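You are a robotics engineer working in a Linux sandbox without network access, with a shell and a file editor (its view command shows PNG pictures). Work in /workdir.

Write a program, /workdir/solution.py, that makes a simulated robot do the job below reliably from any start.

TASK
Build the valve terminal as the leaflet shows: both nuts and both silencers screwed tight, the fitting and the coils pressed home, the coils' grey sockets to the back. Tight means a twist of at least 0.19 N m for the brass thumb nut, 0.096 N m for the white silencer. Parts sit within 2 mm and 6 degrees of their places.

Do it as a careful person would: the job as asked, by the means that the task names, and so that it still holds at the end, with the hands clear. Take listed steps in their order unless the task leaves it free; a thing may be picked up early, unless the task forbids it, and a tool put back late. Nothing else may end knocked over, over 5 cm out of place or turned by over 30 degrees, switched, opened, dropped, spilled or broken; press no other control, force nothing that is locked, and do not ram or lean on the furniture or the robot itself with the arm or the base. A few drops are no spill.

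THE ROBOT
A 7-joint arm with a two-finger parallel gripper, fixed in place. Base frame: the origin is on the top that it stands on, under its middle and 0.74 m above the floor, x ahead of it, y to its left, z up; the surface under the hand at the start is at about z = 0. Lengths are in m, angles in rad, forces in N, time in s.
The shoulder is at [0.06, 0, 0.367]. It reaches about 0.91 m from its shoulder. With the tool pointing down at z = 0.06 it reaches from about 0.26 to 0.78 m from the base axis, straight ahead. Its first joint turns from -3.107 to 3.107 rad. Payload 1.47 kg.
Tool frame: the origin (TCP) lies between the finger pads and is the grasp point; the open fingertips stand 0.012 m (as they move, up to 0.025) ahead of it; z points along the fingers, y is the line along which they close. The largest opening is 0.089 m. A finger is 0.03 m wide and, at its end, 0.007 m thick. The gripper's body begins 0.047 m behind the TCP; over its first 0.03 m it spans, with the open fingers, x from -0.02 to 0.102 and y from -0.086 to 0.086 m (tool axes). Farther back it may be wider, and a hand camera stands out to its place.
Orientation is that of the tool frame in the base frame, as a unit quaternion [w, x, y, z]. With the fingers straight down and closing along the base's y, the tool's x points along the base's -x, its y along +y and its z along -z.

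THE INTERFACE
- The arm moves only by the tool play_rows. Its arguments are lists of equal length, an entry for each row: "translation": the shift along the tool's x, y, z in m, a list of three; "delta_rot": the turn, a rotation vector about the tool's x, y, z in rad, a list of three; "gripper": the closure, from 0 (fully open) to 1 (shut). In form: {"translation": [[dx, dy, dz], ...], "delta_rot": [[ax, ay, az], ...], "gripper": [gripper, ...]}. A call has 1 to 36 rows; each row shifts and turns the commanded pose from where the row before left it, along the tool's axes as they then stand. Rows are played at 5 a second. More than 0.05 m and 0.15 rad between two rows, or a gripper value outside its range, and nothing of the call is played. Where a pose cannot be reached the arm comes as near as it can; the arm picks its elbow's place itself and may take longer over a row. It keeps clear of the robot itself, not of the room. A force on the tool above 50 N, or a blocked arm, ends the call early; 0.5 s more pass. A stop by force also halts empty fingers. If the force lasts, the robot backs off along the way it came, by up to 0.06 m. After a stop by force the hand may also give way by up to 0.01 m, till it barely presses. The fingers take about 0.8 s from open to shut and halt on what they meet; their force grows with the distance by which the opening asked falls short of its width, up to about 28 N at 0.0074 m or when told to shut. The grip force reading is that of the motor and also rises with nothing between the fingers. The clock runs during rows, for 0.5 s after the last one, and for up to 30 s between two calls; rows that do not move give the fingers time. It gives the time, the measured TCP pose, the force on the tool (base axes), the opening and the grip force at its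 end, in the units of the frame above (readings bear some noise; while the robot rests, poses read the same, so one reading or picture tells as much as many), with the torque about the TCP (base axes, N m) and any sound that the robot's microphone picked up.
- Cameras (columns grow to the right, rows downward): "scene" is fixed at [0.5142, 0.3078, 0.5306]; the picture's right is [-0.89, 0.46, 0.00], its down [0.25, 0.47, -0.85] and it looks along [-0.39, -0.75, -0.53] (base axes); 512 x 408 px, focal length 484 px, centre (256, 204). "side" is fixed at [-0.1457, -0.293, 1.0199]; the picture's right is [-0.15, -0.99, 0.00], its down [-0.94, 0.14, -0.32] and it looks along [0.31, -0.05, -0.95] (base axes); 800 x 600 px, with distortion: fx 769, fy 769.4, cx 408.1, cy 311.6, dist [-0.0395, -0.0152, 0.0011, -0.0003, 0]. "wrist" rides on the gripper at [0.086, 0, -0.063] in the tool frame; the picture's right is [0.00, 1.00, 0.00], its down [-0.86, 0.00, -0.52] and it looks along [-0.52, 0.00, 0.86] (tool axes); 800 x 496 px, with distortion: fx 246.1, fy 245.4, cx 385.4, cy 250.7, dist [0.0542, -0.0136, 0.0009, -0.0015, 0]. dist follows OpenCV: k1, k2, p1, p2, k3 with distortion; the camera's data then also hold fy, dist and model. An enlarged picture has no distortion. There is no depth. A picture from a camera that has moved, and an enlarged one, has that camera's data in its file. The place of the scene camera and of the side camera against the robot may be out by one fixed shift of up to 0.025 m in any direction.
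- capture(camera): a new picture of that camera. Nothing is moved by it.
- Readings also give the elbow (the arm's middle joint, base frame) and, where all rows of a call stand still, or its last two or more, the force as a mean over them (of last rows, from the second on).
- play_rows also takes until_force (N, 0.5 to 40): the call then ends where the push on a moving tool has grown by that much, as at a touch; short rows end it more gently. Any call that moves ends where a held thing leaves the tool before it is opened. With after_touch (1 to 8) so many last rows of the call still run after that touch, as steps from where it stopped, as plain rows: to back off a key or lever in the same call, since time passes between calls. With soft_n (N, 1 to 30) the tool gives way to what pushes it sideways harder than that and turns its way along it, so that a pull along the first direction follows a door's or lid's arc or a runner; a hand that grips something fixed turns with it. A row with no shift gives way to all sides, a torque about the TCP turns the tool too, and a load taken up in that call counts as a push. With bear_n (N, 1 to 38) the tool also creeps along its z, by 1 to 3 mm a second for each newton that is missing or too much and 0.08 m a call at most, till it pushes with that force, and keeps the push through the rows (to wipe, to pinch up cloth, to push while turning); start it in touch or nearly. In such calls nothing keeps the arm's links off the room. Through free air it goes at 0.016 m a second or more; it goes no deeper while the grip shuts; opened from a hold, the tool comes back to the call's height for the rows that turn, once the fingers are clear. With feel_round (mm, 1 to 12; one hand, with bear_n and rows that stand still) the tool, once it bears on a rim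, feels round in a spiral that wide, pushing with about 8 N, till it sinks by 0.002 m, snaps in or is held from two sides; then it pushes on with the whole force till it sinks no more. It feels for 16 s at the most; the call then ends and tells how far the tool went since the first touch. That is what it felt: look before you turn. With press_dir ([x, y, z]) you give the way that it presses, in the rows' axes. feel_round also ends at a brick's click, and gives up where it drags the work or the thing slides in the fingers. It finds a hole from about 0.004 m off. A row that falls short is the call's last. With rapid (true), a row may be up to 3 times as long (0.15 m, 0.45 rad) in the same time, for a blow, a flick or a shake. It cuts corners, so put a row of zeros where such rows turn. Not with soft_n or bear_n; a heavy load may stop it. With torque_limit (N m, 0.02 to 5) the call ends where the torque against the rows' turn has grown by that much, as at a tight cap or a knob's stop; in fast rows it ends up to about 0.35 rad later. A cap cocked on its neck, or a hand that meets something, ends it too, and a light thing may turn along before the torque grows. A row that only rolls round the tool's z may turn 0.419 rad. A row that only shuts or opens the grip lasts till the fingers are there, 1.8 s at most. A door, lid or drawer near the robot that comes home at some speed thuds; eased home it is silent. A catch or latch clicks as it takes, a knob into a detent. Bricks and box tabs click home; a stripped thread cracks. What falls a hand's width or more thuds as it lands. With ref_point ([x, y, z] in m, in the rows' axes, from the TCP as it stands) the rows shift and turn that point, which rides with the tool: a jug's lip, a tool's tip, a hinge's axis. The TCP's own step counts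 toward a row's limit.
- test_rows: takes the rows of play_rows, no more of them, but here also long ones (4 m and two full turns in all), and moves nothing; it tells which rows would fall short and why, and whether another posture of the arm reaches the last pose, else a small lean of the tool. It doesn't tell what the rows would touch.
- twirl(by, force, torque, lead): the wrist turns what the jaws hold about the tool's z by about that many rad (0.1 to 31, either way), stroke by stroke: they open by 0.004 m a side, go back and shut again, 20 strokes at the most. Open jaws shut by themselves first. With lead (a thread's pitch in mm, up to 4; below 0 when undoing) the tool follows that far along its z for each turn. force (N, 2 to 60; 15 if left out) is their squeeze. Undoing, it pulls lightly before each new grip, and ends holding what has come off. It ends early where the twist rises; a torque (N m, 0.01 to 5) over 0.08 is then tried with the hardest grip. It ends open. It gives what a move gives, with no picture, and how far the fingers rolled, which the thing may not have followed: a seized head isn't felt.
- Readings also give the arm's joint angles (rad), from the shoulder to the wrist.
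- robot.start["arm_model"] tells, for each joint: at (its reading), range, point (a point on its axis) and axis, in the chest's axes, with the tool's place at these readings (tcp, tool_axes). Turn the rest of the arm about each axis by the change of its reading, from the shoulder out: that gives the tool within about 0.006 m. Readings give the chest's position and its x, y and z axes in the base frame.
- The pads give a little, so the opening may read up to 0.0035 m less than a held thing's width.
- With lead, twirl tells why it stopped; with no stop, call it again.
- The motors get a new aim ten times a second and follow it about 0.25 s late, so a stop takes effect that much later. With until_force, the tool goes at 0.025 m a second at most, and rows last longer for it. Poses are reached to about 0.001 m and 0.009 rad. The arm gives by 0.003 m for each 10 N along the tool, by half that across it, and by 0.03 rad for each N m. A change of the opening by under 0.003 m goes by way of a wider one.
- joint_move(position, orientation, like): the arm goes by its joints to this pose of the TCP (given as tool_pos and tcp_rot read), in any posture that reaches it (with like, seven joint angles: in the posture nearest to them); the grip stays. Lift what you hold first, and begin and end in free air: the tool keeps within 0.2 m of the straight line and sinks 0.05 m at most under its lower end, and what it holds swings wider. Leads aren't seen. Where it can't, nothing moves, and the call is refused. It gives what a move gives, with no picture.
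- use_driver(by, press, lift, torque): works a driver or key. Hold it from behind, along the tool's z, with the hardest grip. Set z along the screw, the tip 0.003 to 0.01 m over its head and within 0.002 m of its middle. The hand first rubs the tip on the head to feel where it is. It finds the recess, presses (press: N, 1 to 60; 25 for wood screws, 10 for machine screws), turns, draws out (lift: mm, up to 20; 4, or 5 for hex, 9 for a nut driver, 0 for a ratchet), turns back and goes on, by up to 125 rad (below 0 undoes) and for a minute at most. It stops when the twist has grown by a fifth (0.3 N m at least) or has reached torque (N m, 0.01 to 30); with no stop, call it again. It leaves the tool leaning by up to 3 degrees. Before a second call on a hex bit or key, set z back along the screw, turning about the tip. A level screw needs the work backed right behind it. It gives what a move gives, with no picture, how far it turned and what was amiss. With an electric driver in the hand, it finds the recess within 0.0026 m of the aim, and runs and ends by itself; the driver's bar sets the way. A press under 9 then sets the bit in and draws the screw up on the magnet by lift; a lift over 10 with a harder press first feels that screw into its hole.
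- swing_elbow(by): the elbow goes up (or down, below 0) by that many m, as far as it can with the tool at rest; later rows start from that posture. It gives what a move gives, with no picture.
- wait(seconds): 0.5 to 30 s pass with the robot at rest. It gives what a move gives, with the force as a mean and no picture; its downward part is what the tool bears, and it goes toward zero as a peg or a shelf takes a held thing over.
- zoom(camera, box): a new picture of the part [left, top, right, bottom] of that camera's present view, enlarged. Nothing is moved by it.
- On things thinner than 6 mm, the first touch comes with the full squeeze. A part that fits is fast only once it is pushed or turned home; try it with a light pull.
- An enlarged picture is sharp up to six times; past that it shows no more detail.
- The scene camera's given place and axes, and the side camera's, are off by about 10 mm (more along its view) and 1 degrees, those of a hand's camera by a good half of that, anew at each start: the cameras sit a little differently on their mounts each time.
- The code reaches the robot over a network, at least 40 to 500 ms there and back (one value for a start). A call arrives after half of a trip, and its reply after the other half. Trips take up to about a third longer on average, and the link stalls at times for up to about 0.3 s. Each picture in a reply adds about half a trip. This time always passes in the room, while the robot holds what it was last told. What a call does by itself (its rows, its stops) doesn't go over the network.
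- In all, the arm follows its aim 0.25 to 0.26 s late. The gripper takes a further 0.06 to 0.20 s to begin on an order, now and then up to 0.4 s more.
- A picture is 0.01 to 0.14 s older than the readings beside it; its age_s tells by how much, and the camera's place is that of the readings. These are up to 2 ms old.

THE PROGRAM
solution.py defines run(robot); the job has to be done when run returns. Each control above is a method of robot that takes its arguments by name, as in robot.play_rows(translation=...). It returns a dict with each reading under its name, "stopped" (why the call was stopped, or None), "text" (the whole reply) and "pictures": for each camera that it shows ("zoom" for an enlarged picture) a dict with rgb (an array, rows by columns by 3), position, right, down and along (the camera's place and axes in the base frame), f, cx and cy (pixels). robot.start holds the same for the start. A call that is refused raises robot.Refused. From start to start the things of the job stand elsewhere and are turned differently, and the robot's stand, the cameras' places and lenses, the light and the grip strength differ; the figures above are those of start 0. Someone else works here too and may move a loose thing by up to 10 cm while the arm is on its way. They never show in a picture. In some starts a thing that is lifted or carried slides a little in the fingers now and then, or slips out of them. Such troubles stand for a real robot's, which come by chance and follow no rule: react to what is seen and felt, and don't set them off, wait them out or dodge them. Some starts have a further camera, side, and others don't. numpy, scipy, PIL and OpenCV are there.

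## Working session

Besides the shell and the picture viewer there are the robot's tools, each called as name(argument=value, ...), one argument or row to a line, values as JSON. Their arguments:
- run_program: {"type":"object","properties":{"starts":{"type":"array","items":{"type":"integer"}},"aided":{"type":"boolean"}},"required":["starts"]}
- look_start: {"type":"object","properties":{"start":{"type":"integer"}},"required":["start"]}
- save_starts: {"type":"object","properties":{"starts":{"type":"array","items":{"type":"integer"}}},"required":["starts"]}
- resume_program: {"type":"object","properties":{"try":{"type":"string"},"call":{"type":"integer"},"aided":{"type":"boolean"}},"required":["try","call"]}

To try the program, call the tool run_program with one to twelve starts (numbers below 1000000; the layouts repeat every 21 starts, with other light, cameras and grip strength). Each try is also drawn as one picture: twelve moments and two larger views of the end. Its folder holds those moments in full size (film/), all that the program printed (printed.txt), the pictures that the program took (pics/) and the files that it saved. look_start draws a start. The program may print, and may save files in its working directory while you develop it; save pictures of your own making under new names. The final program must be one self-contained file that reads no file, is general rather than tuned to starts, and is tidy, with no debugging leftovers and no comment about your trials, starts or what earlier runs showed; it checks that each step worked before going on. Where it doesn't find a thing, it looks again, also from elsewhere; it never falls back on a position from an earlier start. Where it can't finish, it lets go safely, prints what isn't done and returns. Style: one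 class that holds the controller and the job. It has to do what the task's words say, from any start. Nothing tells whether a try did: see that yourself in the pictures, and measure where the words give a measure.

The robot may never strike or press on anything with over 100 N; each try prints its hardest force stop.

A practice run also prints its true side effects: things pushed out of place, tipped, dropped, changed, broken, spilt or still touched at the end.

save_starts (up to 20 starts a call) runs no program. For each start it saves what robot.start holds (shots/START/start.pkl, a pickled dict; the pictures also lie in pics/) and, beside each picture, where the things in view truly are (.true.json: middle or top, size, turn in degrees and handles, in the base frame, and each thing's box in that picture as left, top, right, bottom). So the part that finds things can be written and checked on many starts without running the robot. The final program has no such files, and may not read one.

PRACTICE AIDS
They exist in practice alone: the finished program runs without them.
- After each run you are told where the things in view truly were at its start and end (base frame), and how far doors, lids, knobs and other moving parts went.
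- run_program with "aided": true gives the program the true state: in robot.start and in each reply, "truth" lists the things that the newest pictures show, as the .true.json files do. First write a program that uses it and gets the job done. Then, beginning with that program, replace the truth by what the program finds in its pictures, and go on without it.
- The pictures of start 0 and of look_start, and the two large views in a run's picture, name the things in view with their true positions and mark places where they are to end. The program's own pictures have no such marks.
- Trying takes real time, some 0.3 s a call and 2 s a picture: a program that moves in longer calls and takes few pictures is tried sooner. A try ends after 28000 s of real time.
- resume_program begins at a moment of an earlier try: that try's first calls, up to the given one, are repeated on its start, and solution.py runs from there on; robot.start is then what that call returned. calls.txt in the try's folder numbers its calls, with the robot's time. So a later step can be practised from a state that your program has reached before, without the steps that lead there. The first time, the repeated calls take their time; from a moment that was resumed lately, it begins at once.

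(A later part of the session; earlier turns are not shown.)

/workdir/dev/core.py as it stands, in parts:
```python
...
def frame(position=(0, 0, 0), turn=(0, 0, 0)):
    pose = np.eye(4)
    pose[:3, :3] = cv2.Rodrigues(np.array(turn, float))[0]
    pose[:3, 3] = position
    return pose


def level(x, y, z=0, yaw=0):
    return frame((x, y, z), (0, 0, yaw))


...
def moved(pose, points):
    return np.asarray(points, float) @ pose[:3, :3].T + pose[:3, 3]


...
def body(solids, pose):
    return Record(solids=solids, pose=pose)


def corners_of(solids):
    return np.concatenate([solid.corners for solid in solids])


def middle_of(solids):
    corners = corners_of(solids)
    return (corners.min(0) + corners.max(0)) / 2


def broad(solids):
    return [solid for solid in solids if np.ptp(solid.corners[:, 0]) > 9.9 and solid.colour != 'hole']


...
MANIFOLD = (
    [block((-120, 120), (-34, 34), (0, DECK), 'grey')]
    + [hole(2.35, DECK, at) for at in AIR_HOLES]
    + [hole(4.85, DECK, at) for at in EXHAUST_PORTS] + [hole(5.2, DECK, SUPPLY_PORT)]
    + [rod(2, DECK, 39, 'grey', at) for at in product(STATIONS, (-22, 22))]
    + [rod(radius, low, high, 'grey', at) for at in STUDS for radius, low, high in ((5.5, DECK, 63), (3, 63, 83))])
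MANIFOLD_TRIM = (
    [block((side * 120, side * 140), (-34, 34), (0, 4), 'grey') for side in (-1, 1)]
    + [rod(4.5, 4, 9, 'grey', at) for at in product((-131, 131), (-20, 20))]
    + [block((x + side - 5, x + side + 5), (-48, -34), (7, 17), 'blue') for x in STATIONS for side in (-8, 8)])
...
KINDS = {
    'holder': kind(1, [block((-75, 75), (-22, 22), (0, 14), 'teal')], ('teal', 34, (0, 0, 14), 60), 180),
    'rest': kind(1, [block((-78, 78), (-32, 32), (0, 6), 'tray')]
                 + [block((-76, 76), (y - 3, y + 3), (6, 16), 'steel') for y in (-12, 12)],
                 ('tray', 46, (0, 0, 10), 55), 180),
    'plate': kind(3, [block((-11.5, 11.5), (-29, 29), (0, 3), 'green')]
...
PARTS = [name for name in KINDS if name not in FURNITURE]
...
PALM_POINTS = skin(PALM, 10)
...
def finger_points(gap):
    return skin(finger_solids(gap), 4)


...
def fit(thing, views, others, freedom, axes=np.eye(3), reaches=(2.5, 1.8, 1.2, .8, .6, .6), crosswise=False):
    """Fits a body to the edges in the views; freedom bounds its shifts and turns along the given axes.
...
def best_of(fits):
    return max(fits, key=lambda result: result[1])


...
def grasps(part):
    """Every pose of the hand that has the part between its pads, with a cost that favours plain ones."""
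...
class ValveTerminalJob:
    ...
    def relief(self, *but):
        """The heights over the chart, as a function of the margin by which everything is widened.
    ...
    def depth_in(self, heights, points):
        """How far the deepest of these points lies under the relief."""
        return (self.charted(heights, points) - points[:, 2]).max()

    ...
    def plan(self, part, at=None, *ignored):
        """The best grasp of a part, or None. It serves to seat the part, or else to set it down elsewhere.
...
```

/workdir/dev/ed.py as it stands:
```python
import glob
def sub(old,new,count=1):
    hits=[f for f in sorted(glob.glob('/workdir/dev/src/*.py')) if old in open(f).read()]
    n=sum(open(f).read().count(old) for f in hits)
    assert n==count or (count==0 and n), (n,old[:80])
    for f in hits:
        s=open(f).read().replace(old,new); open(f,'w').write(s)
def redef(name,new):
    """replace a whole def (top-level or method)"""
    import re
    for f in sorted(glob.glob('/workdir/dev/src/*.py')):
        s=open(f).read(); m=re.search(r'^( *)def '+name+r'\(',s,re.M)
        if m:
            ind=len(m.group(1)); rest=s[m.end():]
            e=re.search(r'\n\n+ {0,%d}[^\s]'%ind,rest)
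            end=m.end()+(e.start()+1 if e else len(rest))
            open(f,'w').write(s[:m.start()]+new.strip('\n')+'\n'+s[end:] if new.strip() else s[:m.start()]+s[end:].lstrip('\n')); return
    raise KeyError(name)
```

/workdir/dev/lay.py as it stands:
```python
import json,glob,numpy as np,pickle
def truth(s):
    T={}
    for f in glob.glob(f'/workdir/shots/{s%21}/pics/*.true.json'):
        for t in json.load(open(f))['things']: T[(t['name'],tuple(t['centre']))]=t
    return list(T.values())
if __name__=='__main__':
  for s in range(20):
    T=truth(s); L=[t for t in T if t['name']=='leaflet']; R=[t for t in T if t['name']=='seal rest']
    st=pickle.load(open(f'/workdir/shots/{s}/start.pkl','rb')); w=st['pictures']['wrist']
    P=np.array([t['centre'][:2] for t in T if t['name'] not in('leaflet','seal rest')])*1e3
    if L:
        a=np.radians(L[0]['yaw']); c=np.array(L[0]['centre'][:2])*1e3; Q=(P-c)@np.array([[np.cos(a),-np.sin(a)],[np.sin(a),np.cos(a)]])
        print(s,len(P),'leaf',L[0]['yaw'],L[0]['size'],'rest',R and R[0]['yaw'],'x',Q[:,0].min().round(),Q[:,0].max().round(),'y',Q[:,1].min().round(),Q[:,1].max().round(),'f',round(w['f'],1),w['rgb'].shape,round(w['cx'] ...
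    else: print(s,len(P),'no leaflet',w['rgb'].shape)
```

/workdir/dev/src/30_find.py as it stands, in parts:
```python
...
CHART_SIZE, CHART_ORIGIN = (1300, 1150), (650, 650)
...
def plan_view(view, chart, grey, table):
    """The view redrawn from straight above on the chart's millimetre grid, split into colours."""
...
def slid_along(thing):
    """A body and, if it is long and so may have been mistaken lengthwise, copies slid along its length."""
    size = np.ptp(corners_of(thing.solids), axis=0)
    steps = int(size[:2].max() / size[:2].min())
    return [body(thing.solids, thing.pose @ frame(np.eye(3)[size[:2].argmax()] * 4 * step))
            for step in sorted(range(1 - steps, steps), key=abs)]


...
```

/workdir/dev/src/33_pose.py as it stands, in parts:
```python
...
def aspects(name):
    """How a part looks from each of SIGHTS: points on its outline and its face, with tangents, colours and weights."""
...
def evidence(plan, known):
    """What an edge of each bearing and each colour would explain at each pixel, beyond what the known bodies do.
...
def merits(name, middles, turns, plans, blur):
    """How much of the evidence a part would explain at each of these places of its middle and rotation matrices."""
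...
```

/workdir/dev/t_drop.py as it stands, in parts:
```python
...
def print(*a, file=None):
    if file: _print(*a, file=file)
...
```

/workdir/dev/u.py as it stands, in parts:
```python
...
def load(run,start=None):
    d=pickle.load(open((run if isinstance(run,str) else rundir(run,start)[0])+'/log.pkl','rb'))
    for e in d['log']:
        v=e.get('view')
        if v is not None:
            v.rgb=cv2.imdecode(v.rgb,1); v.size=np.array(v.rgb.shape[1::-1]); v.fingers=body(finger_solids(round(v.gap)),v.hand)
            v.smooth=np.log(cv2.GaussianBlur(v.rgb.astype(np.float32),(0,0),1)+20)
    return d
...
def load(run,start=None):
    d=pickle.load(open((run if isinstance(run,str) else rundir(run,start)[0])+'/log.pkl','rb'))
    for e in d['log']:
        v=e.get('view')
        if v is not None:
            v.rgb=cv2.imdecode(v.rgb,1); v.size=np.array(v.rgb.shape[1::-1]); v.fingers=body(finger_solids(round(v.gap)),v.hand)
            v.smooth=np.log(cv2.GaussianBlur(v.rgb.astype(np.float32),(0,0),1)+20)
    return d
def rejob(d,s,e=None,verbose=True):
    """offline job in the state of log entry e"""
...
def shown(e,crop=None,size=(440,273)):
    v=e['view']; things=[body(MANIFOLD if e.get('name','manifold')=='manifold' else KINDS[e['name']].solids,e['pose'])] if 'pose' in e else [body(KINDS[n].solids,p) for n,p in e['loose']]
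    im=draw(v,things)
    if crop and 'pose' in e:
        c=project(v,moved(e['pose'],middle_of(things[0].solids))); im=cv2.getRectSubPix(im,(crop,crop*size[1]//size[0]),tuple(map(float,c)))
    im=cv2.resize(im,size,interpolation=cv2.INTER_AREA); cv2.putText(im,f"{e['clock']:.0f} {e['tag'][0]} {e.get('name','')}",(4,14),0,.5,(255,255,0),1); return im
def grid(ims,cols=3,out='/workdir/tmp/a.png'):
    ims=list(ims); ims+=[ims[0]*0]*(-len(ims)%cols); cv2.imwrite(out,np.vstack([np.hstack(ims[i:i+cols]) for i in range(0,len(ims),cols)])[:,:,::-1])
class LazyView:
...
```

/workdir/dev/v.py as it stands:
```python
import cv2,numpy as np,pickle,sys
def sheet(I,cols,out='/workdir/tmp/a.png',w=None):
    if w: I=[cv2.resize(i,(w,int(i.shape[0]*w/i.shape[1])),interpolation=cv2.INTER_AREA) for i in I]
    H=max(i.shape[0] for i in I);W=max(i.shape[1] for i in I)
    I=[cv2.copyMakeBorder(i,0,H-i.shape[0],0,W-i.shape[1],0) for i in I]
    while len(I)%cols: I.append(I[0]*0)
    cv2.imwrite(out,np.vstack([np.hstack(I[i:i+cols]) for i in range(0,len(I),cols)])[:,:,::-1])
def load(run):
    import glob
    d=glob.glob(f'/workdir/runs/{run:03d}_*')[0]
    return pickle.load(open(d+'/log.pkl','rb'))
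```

```bash
cd /workdir; python3 - <<'E'
exec(open('/workdir/dev/ed.py').read())
redef('likely_poses','''
def depth_inside(points, things):
    """How deep each point lies in the table or in the bulk of a body; below zero it is about that far from them."""
    depths = -points[..., 2]
    for thing in things:
        local = moved(inv(thing.pose), points)
        for solid in broad(thing.solids):
            sides = np.s_[::3 if len(solid.levels) > 6 else 1]
            normals, levels = (np.r_[values[:-2][sides], values[-2:]] for values in (solid.normals, solid.levels))
            depths = np.maximum(depths, (levels - local @ normals.T).min(-1))
    return depths


def likely_poses(name, plans, spot, radius, things, chance):
    """The different poses near a spot in which a part would explain most, bred from many chance ones; best first."""
    solids = KINDS[name].solids
    middle, half = middle_of(solids), np.ptp(corners_of(solids), axis=0) / 2
    probes = np.concatenate([solid.corners[::len(solid.corners) // 8] for solid in broad(solids)]) - middle
    middles = np.r_[spot, 55] + chance.uniform(-1, 1, (40 * radius ** 2 + 80000, 3)) * (radius, radius, 55)
    clearance = -depth_inside(middles, things)
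    middles = middles[(clearance > half.min() - 2) & (clearance < min(half.max(), 25) + 12)]
    turns = Rotation.random(len(middles), random_state=chance).as_matrix()
    scores = merits(name, middles, turns, plans, 4)
    for kept, blur in ((3000, 4), (1500, 4), (800, 4), (500, 2.5), (300, 2.5), (200, 2.5), (120, 1.3), (80, 1.3)):
        best = np.argsort(-scores)[:kept]
        middles, turns = middles[best], turns[best]
        scores = merits(name, middles, turns, plans, blur)
        for _ in range(min(40, 25000 // kept)):
            steps = chance.normal(0, blur, (kept, 6)) * chance.uniform(.2, 1.3, (kept, 1))
            steps *= (chance.random((kept, 6)) < .6) * np.r_[1, 1, 2, 1.5 / np.sqrt(half @ half - half ** 2)]
            trial = middles + steps[:, :3], turns @ Rotation.from_rotvec(steps[:, 3:]).as_matrix()
            tried = merits(name, *trial, plans, blur)
            better = tried > scores
            middles[better], turns[better], scores[better] = trial[0][better], trial[1][better], tried[better]
        sunk = depth_inside(middles[:, None] + probes @ turns.transpose(0, 2, 1), things).max(1)
        scores -= .05 * np.abs(scores) * np.clip(sunk - blur, 0, 15)
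    poses, clouds = [], []
    for index in np.argsort(-scores):
        pose = frame(middles[index], Rotation.from_matrix(turns[index]).as_rotvec()) @ frame(-middle)
        cloud = moved(pose, corners_of(solids))
        if all(other.query(cloud)[0].max() > 2.5 for other in clouds):
            poses.append(pose)
            clouds.append(cKDTree(cloud))
    return poses


def pose_in(name, plans, spot, radius, things, chance):
    """The pose of a part near a spot, however it lies; how well its outline is borne out and how much it explains."""
    solids, views, results = KINDS[name].solids, [plan.source for plan in plans], []
    for pose in likely_poses(name, plans, spot, radius, things, chance)[:10]:
        pose, support = best_of(fit(start, views, things, (3, 3, 3, .1, .1, .1))
                                for start in slid_along(body(solids, pose))[:5])
        merit = merits(name, moved(pose, [middle_of(solids)]), pose[None, :3, :3], plans, 1.3)[0]
        share = merit / aspects(name)[2].sum(1).mean()
        sunk = depth_inside(moved(pose, corners_of(broad(solids))), things).max()
        results.append((pose, support + 1.5 * share - .06 * max(sunk - 1.5, 0), support, share, sunk))
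    return sorted(results, key=lambda result: -result[1])
''')
E
cat > tmp/l3.py <<'E'
exec(open('/workdir/dev/u.py').read())
C=pickle.load(open('/workdir/tmp/cases.pkl','rb'))
def prep(c):
    V=[]
    for v in c['views']:
        x=LazyView.__new__(LazyView); x.__dict__.update(v); V.append(x)
    T=[body(MANIFOLD+MANIFOLD_TRIM,c['M'])]+[body(KINDS[n].solids,p) for n,p in c['mounted']+c['loose']]
    plans=[plan_view(v,level(*CHART_ORIGIN)@inv(c['M']),c['grey'],c['table']) for v in V]
    return V,T,plans
if __name__=='__main__':
  k=int(sys.argv[1]); out={}
  for c in C[k::2]:
    t=time.time(); V,T,plans=prep(c); name=c['name']; m=moved(c['pose'],middle_of(KINDS[name].solids)); T=[x for x in T if norm(x.pose[:2,3]-m[:2])<260]
    for p in plans: evidence(p,T)
    R=pose_in(name,plans,m[:2]+(20,-15),60,T,np.random.default_rng(0)); p=R[0][0]; m2=moved(p,middle_of(KINDS[name].solids))
    print(c['id'],name,'d',m2-m,'tilt',round(np.degrees(np.arccos(c['pose'][2,2]))),round(np.degrees(np.arccos(p[2,2]))),'old',round(c['sup'],2),'new',np.array(R[0][1:]),'2nd',np.array([r[1] for r in R[1:3]]),round(time.time()-t),flush=True)
    out[c['id']]=R
  pickle.dump(out,open(f'/workdir/tmp/res{k}.pkl','wb'))
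E
(python3 tmp/l3.py 0 > tmp/o0 2>&1 & python3 tmp/l3.py 1 > tmp/o1 2>&1; wait); cat tmp/o0 tmp/o1 | sort
```

```text
24/14/164 silencer d [ 0.01 -0.04 -0.25] tilt 65 65 old 0.68 new [ 1.44  0.66  0.51 -1.26] 2nd [1.43 1.41] 5
24/16/518 plate d [ 0.03  0.96 -0.83] tilt 0 1 old 0.96 new [ 1.34  0.97  0.25 -8.24] 2nd [0.94 0.88] 6
24/16/850 bar d [-0.95 21.59 14.4 ] tilt 0 10 old 0.26 new [ 1.21  0.69  0.34 -6.02] 2nd [1.13 1.12] 13
24/4/435 silencer d [-0.03  0.04 -0.6 ] tilt 94 92 old 0.67 new [ 1.57  0.66  0.61 -0.57] 2nd [1.56 1.55] 4
24/4/93 fitting d [-0.2   0.08  0.1 ] tilt 0 2 old 0.8 new [ 1.44  0.78  0.45 -1.57] 2nd [1.44 1.32] 6
25/0/107 fitting d [-0.32 -0.16  4.78] tilt 91 88 old 0.72 new [1.45 0.57 0.59 1.13] 2nd [1.39 1.37] 4
25/16/110 fitting d [0.33 0.03 0.96] tilt 87 87 old 0.63 new [1.42 0.64 0.52 0.08] 2nd [1.38 1.37] 3
25/16/566 plate d [-0.01 -3.47  3.  ] tilt 0 1 old 0.98 new [  1.21   0.83   0.25 -12.03] 2nd [1.14 0.92] 6
25/17/351 silencer d [ 0.02 -0.07  0.5 ] tilt 91 91 old 0.66 new [ 1.45  0.65  0.53 -0.12] 2nd [1.45 1.42] 4
25/4/91 fitting d [ 1.06 -1.47  0.25] tilt 0 8 old 0.83 new [ 1.37  0.72  0.44 -1.65] 2nd [1.22 1.16] 5
25/8/473 plate d [-0.04 -0.28  1.89] tilt 0 21 old 0.51 new [1.76 0.75 0.68 1.02] 2nd [1.75 1.73] 4
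26/13/2865 coil d [-1.44  0.37 -2.3 ] tilt 4 88 old 0.38 new [1.58 0.83 0.5  0.37] 2nd [1.58 1.42] 3
26/13/2924 coil d [-1.62  0.55 -3.99] tilt 4 88 old 0.45 new [1.58 0.71 0.62 2.59] 2nd [1.57 1.56] 3
26/13/3048 coil d [-3.28 -0.85 19.15] tilt 85 90 old 0.54 new [1.46 0.6  0.64 3.09] 2nd [1.45 1.44] 3
26/13/3916 coil d [ -3.7   -1.1  -16.81] tilt 67 90 old 0.54 new [1.54 0.64 0.6  1.58] 2nd [1.5 1.5] 3
26/13/545 nut d [-0.48  0.09 -0.04] tilt 0 4 old 0.89 new [ 1.27  0.79  0.32 -4.92] 2nd [1.14 1.08] 4
26/13/944 nut d [ 0.03 -0.04  0.25] tilt 0 3 old 0.89 new [ 1.26  0.85  0.28 -5.67] 2nd [1.25 1.2 ] 5
26/18/466 blue valve d [1.18 1.03 1.8 ] tilt 89 88 old 0.58 new [ 1.08  0.56  0.35 -1.32] 2nd [1.07 1.05] 5
26/18/586 red valve d [ 0.   -0.05  0.88] tilt 91 91 old 0.7 new [ 1.56  0.71  0.56 -0.89] 2nd [1.55 1.54] 5
26/18/666 red valve d [-0.28 -0.33 -0.11] tilt 91 88 old 0.6 new [1.49 0.56 0.62 1.07] 2nd [1.48 1.47] 6
26/9/306 blue valve d [-0.01 -0.   -0.36] tilt 89 89 old 0.51 new [1.32 0.47 0.57 0.47] 2nd [1.29 1.29] 5
26/9/383 blue valve d [-0.   -0.02 -0.58] tilt 88 88 old 0.6 new [1.58 0.62 0.64 0.62] 2nd [1.57 1.56] 5
27/13/1397 nut d [ 1.33  0.02 10.53] tilt 7 178 old 0.72 new [1.23 0.61 0.41 0.09] 2nd [1.21 1.18] 4
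27/13/1441 nut d [0.17 0.11 9.67] tilt 0 179 old 0.79 new [ 1.54  0.58  0.64 -0.5 ] 2nd [1.53 1.53] 3
27/13/738 nut d [ 2.4   1.22 26.01] tilt 110 93 old 0.57 new [1.16 0.77 0.26 0.06] 2nd [1.06 0.89] 4
27/13/769 nut d [ 0.08 -1.71  4.28] tilt 83 93 old 0.51 new [ 1.27  0.75  0.35 -0.67] 2nd [1.26 1.25] 6
27/13/908 nut d [ 0.   -0.77 -1.15] tilt 91 86 old 0.72 new [1.56 0.67 0.59 1.09] 2nd [1.54 1.53] 3
27/13/986 nut d [0.1  0.07 0.31] tilt 176 178 old 0.56 new [ 1.28  0.54  0.49 -0.89] 2nd [1.27 1.25] 3
27/18/139 fitting d [ 0.13  0.48 -3.35] tilt 90 88 old 0.67 new [1.29 0.59 0.55 3.54] 2nd [1.28 1.23] 2
27/18/561 plate d [ 0.06 -0.01  0.43] tilt 0 6 old 0.84 new [2.12 0.78 0.89 0.91] 2nd [2.12 2.11] 3
27/18/648 plate d [-0.01 -0.01  0.27] tilt 31 31 old 0.78 new [ 1.88  0.75  0.75 -0.28] 2nd [1.88 1.87] 6
27/18/762 plate d [-0.   -0.06 -0.89] tilt 23 23 old 0.85 new [1.83 0.72 0.74 0.77] 2nd [1.79 1.76] 4
27/2/1086 plate d [-0.26 -0.27 -2.18] tilt 19 12 old 0.6 new [1.62 0.56 0.7  0.13] 2nd [1.6 1.6] 11
27/2/192 silencer d [0.   0.   1.75] tilt 90 90 old 0.7 new [ 1.59  0.7   0.59 -1.75] 2nd [1.58 1.57] 4
27/2/301 silencer d [-0.05  0.25 -0.22] tilt 95 93 old 0.6 new [ 1.37  0.59  0.52 -0.21] 2nd [1.35 1.25] 4
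27/2/335 silencer d [ 0.04 -0.11  0.89] tilt 91 91 old 0.78 new [ 1.66  0.75  0.61 -0.89] 2nd [1.63 1.62] 5
27/2/622 silencer d [-0.01 -0.03  1.57] tilt 92 92 old 0.71 new [ 1.52  0.69  0.55 -1.52] 2nd [1.51 1.51] 4
27/2/656 silencer d [-0.02 -0.04 -0.86] tilt 92 91 old 0.63 new [1.49 0.61 0.59 0.62] 2nd [1.47 1.46] 6
27/2/744 silencer d [-0.04 -0.02 -4.61] tilt 21 21 old 0.68 new [ 1.22  0.67  0.36 -0.91] 2nd [1.2 1.2] 6
27/5/1366 bar d [43.66 66.23 79.5 ] tilt 4 80 old 0.99 new [  1.05   0.88   0.11 -10.47] 2nd [0.87 0.72] 13
27/5/1387 bar d [ 53.03  60.29 121.87] tilt 32 35 old 1.0 new [  0.49   0.47   0.02 -10.42] 2nd [0.47 0.38] 16
27/5/425 yellow valve d [-0.    0.03  1.53] tilt 13 13 old 0.69 new [ 1.12  0.68  0.3  -0.18] 2nd [1.12 1.11] 16
27/5/498 yellow valve d [-0.02 -0.06 -0.74] tilt 88 88 old 0.65 new [1.56 0.65 0.6  0.67] 2nd [1.53 1.53] 7
27/7/1295 coil d [-0.    0.13 -1.75] tilt 93 89 old 0.62 new [1.3  0.51 0.53 0.97] 2nd [1.29 1.28] 7
27/7/1492 coil d [-0.76 -0.94 -0.44] tilt 0 4 old 0.69 new [1.16 0.57 0.4  1.72] 2nd [1.13 1.12] 8
27/7/466 nut d [-0.15  0.24  0.31] tilt 0 2 old 0.7 new [ 1.64  0.74  0.6  -0.07] 2nd [1.63 1.62] 7
```

```bash
cd /workdir; cat > tmp/l4.py <<'E'
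exec(open('/workdir/tmp/l3.py').read().split("if __name__")[0])
k=int(sys.argv[1]); RES={**pickle.load(open('tmp/res0.pkl','rb')),**pickle.load(open('tmp/res1.pkl','rb'))}
rng=np.random.default_rng(k)
for c in C[k::2]:
    if c['id'].startswith('27/5/13'): continue
    V,T,plans=prep(c); p=RES[c['id']][0][0]; m=moved(p,middle_of(KINDS[c['name']].solids)); T=[x for x in T if norm(x.pose[:2,3]-m[:2])<260]+[body(KINDS[c['name']].solids,p)]
    for q in plans: evidence(q,T)
    out=[]
    for name in rng.choice(PARTS,3,replace=False):
        R=pose_in(name,plans,m[:2],70,T,np.random.default_rng(0)); out.append(f'{name} {np.array(R[0][1:4])}')
    print(c['id'],*out,flush=True)
E
(python3 tmp/l4.py 0 > tmp/o0 2>&1 & python3 tmp/l4.py 1 > tmp/o1 2>&1; wait); cat tmp/o0 tmp/o1 | sort
```

```text
24/14/164 silencer [0.55 0.42 0.09] nut [0.46 0.53 0.11] fitting [0.7  0.46 0.18]
24/16/518 nut [0.37 0.33 0.03] yellow valve [0.52 0.51 0.  ] coil [0.45 0.42 0.02]
24/16/850 bar [ 0.55  0.63 -0.05] silencer [0.56 0.51 0.04] plate [1.22 0.93 0.19]
24/4/435 nut [0.91 0.85 0.04] bar [0.92 0.87 0.03] silencer [0.48 0.45 0.02]
24/4/93 coil [0.4  0.34 0.04] bar [0.43 0.62 0.01] blue valve [0.5  0.42 0.05]
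25/0/107 yellow valve [0. 0. 0.] coil [0. 0. 0.] red valve [0. 0. 0.]
25/16/110 fitting [0.55 0.41 0.1 ] nut [0.73 0.69 0.03] silencer [0.59 0.52 0.05]
25/16/566 fitting [0.62 0.38 0.16] nut [ 0.58  0.59 -0.01] red valve [0.51 0.49 0.01]
25/17/351 coil [0.98 0.69 0.2 ] bar [0.58 0.31 0.18] blue valve [1.03 0.7  0.22]
25/4/91 coil [0.47 0.46 0.01] bar [0.63 0.59 0.03] silencer [0.47 0.43 0.03]
25/8/473 coil [0.99 0.91 0.05] nut [1.01 0.9  0.07] plate [1.19 0.99 0.13]
26/13/2865 yellow valve [1.06 0.46 0.4 ] bar [1.47 0.57 0.6 ] plate [0.69 0.26 0.28]
26/13/2924 red valve [0.86 0.74 0.08] yellow valve [0.74 0.54 0.17] plate [0.92 0.73 0.13]
26/13/3048 blue valve [0.87 0.31 0.37] red valve [0.87 0.31 0.37] silencer [0.85 0.79 0.04]
26/13/3916 plate [0.65 0.42 0.15] bar [1.33 0.6  0.49] red valve [1.08 0.47 0.41]
26/13/545 yellow valve [0.68 0.67 0.  ] silencer [0.38 0.37 0.01] red valve [ 0.69  0.7  -0.  ]
26/13/944 blue valve [0.76 0.74 0.01] fitting [0.68 0.45 0.16] plate [1.17 0.93 0.16]
26/18/466 coil [0.23 0.22 0.01] bar [ 0.14  0.14 -0.  ] plate [ 0.27  0.31 -0.03]
26/18/586 fitting [0.6  0.45 0.12] silencer [0.75 0.66 0.06] nut [0.88 0.79 0.06]
26/18/666 yellow valve [0.81 0.77 0.03] plate [0.97 0.65 0.22] bar [0.59 0.64 0.11]
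26/9/306 fitting [0.71 0.59 0.08] yellow valve [1.   0.91 0.06] nut [0.99 0.93 0.04]
26/9/383 plate [0.66 0.44 0.15] red valve [0.53 0.42 0.07] fitting [0.77 0.37 0.27]
27/13/1397 plate [0.55 0.41 0.22] nut [0.98 0.93 0.03] coil [0.61 0.59 0.01]
27/13/1441 nut [0.48 0.45 0.12] coil [0.22 0.4  0.07] yellow valve [0.44 0.43 0.01]
27/13/738 coil [1.11 0.79 0.25] yellow valve [ 0.51  0.56 -0.03] bar [0.65 0.64 0.01]
27/13/769 bar [ 0.69  0.74 -0.03] fitting [0.8  0.53 0.23] blue valve [ 0.5   0.51 -0.01]
27/13/908 fitting [0.73 0.52 0.15] coil [0.5  0.64 0.08] silencer [0.26 0.4  0.05]
27/13/986 nut [0.9  0.82 0.05] bar [0.62 0.56 0.04] red valve [1.07 0.97 0.07]
27/18/139 red valve [ 0.3   0.31 -0.01] yellow valve [ 0.01  0.01 -0.  ] silencer [0. 0. 0.]
27/18/561 yellow valve [0.53 0.52 0.01] silencer [0.54 0.48 0.04] fitting [0.62 0.38 0.19]
27/18/648 bar [ 0.75  0.76 -0.01] coil [0.51 0.46 0.04] plate [1.22 0.92 0.2 ]
27/18/762 nut [0.91 0.86 0.03] yellow valve [0.67 0.66 0.01] coil [0.87 0.83 0.03]
27/2/1086 nut [0.7  0.64 0.03] bar [ 0.43  0.45 -0.01] plate [0.79 0.76 0.02]
27/2/192 red valve [1.07 0.63 0.29] silencer [0.43 0.19 0.16] nut [0.53 0.37 0.11]
27/2/301 fitting [0.91 0.78 0.14] yellow valve [ 0.48  0.52 -0.02] coil [ 0.7   0.72 -0.01]
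27/2/335 silencer [0.69 0.31 0.25] nut [0.68 0.65 0.06] yellow valve [0.71 0.43 0.19]
27/2/622 nut [0.96 0.93 0.02] red valve [0.36 0.35 0.  ] coil [0.68 0.65 0.01]
27/2/656 bar [ 0.47  0.49 -0.01] silencer [0.3  0.28 0.02] red valve [0.61 0.6  0.01]
27/2/744 nut [1.   0.95 0.04] coil [0.84 0.8  0.03] silencer [0.53 0.44 0.06]
27/5/425 fitting [0.84 0.71 0.09] blue valve [0.88 0.87 0.01] plate [0.7  0.46 0.16]
27/5/498 bar [0.53 0.72 0.  ] coil [0.55 0.51 0.03] red valve [0.88 0.85 0.02]
27/7/1295 plate [ 0.63  0.63 -0.  ] coil [ 0.37  0.39 -0.01] bar [ 0.72  0.75 -0.02]
27/7/1492 silencer [0.69 0.65 0.03] blue valve [0.61 0.59 0.02] nut [0.69 0.65 0.03]
27/7/466 plate [0.88 0.77 0.07] fitting [0.58 0.34 0.17] coil [0.87 0.83 0.03]
```

```bash
cd /workdir; cat > tmp/g1.py <<'E'
exec(open('/workdir/dev/u.py').read())
d=load(27,13); e=[e for e in d['log'] if e['tag'][0]=='stereo' and e['clock']>980][0]; j=rejob(d,13,e)
part=[p for p in j.loose if p.name=='nut'][0]; print(moved(inv(j.manifold.pose),part.pose[:3,3]))
print(j.plan(part))
j.clutter[:]=False
print(j.plan(part) is not None)
around,whole=j.relief(part),j.relief()
from collections import Counter
c=Counter()
for cost,g in grasps(part):
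    w=g.hold.width
    c[(g.hold.axis,j.depth_in(whole(6),moved(g.hand,PALM_POINTS))<-3, j.depth_in(around(1),moved(g.hand,finger_points(round(w+5))))<-.4)]+=1
print(c)
print([(p.name,moved(inv(j.manifold.pose),p.pose[:3,3])) for p in j.loose])
grid([shown(e,size=(800,496))],1)
E
python3 tmp/g1.py
```

```text
[ 65.48 -50.63  22.59]
None
False
Counter({(1, np.False_, np.False_): 1857, (1, np.True_, np.False_): 805, (1, np.False_, np.True_): 1, (1, np.True_, np.True_): 1})
[('holder', array([255.32, -30.  ,  -0.13])), ('rest', array([-274.  ,  -13.46,   -0.05])), ('coil', array([155.24, 101.86,   0.01])), ('silencer', array([204.17,  37.24,  -0.01])), ('coil', array([253.43,  51.64,   0.01])), ('coil', array([69.44, 57.17, -0.  ])), ('silencer', array([ 186.84, -168.76,    0.  ])), ('nut', array([ 65.48, -50.63,  22.59]))]
```

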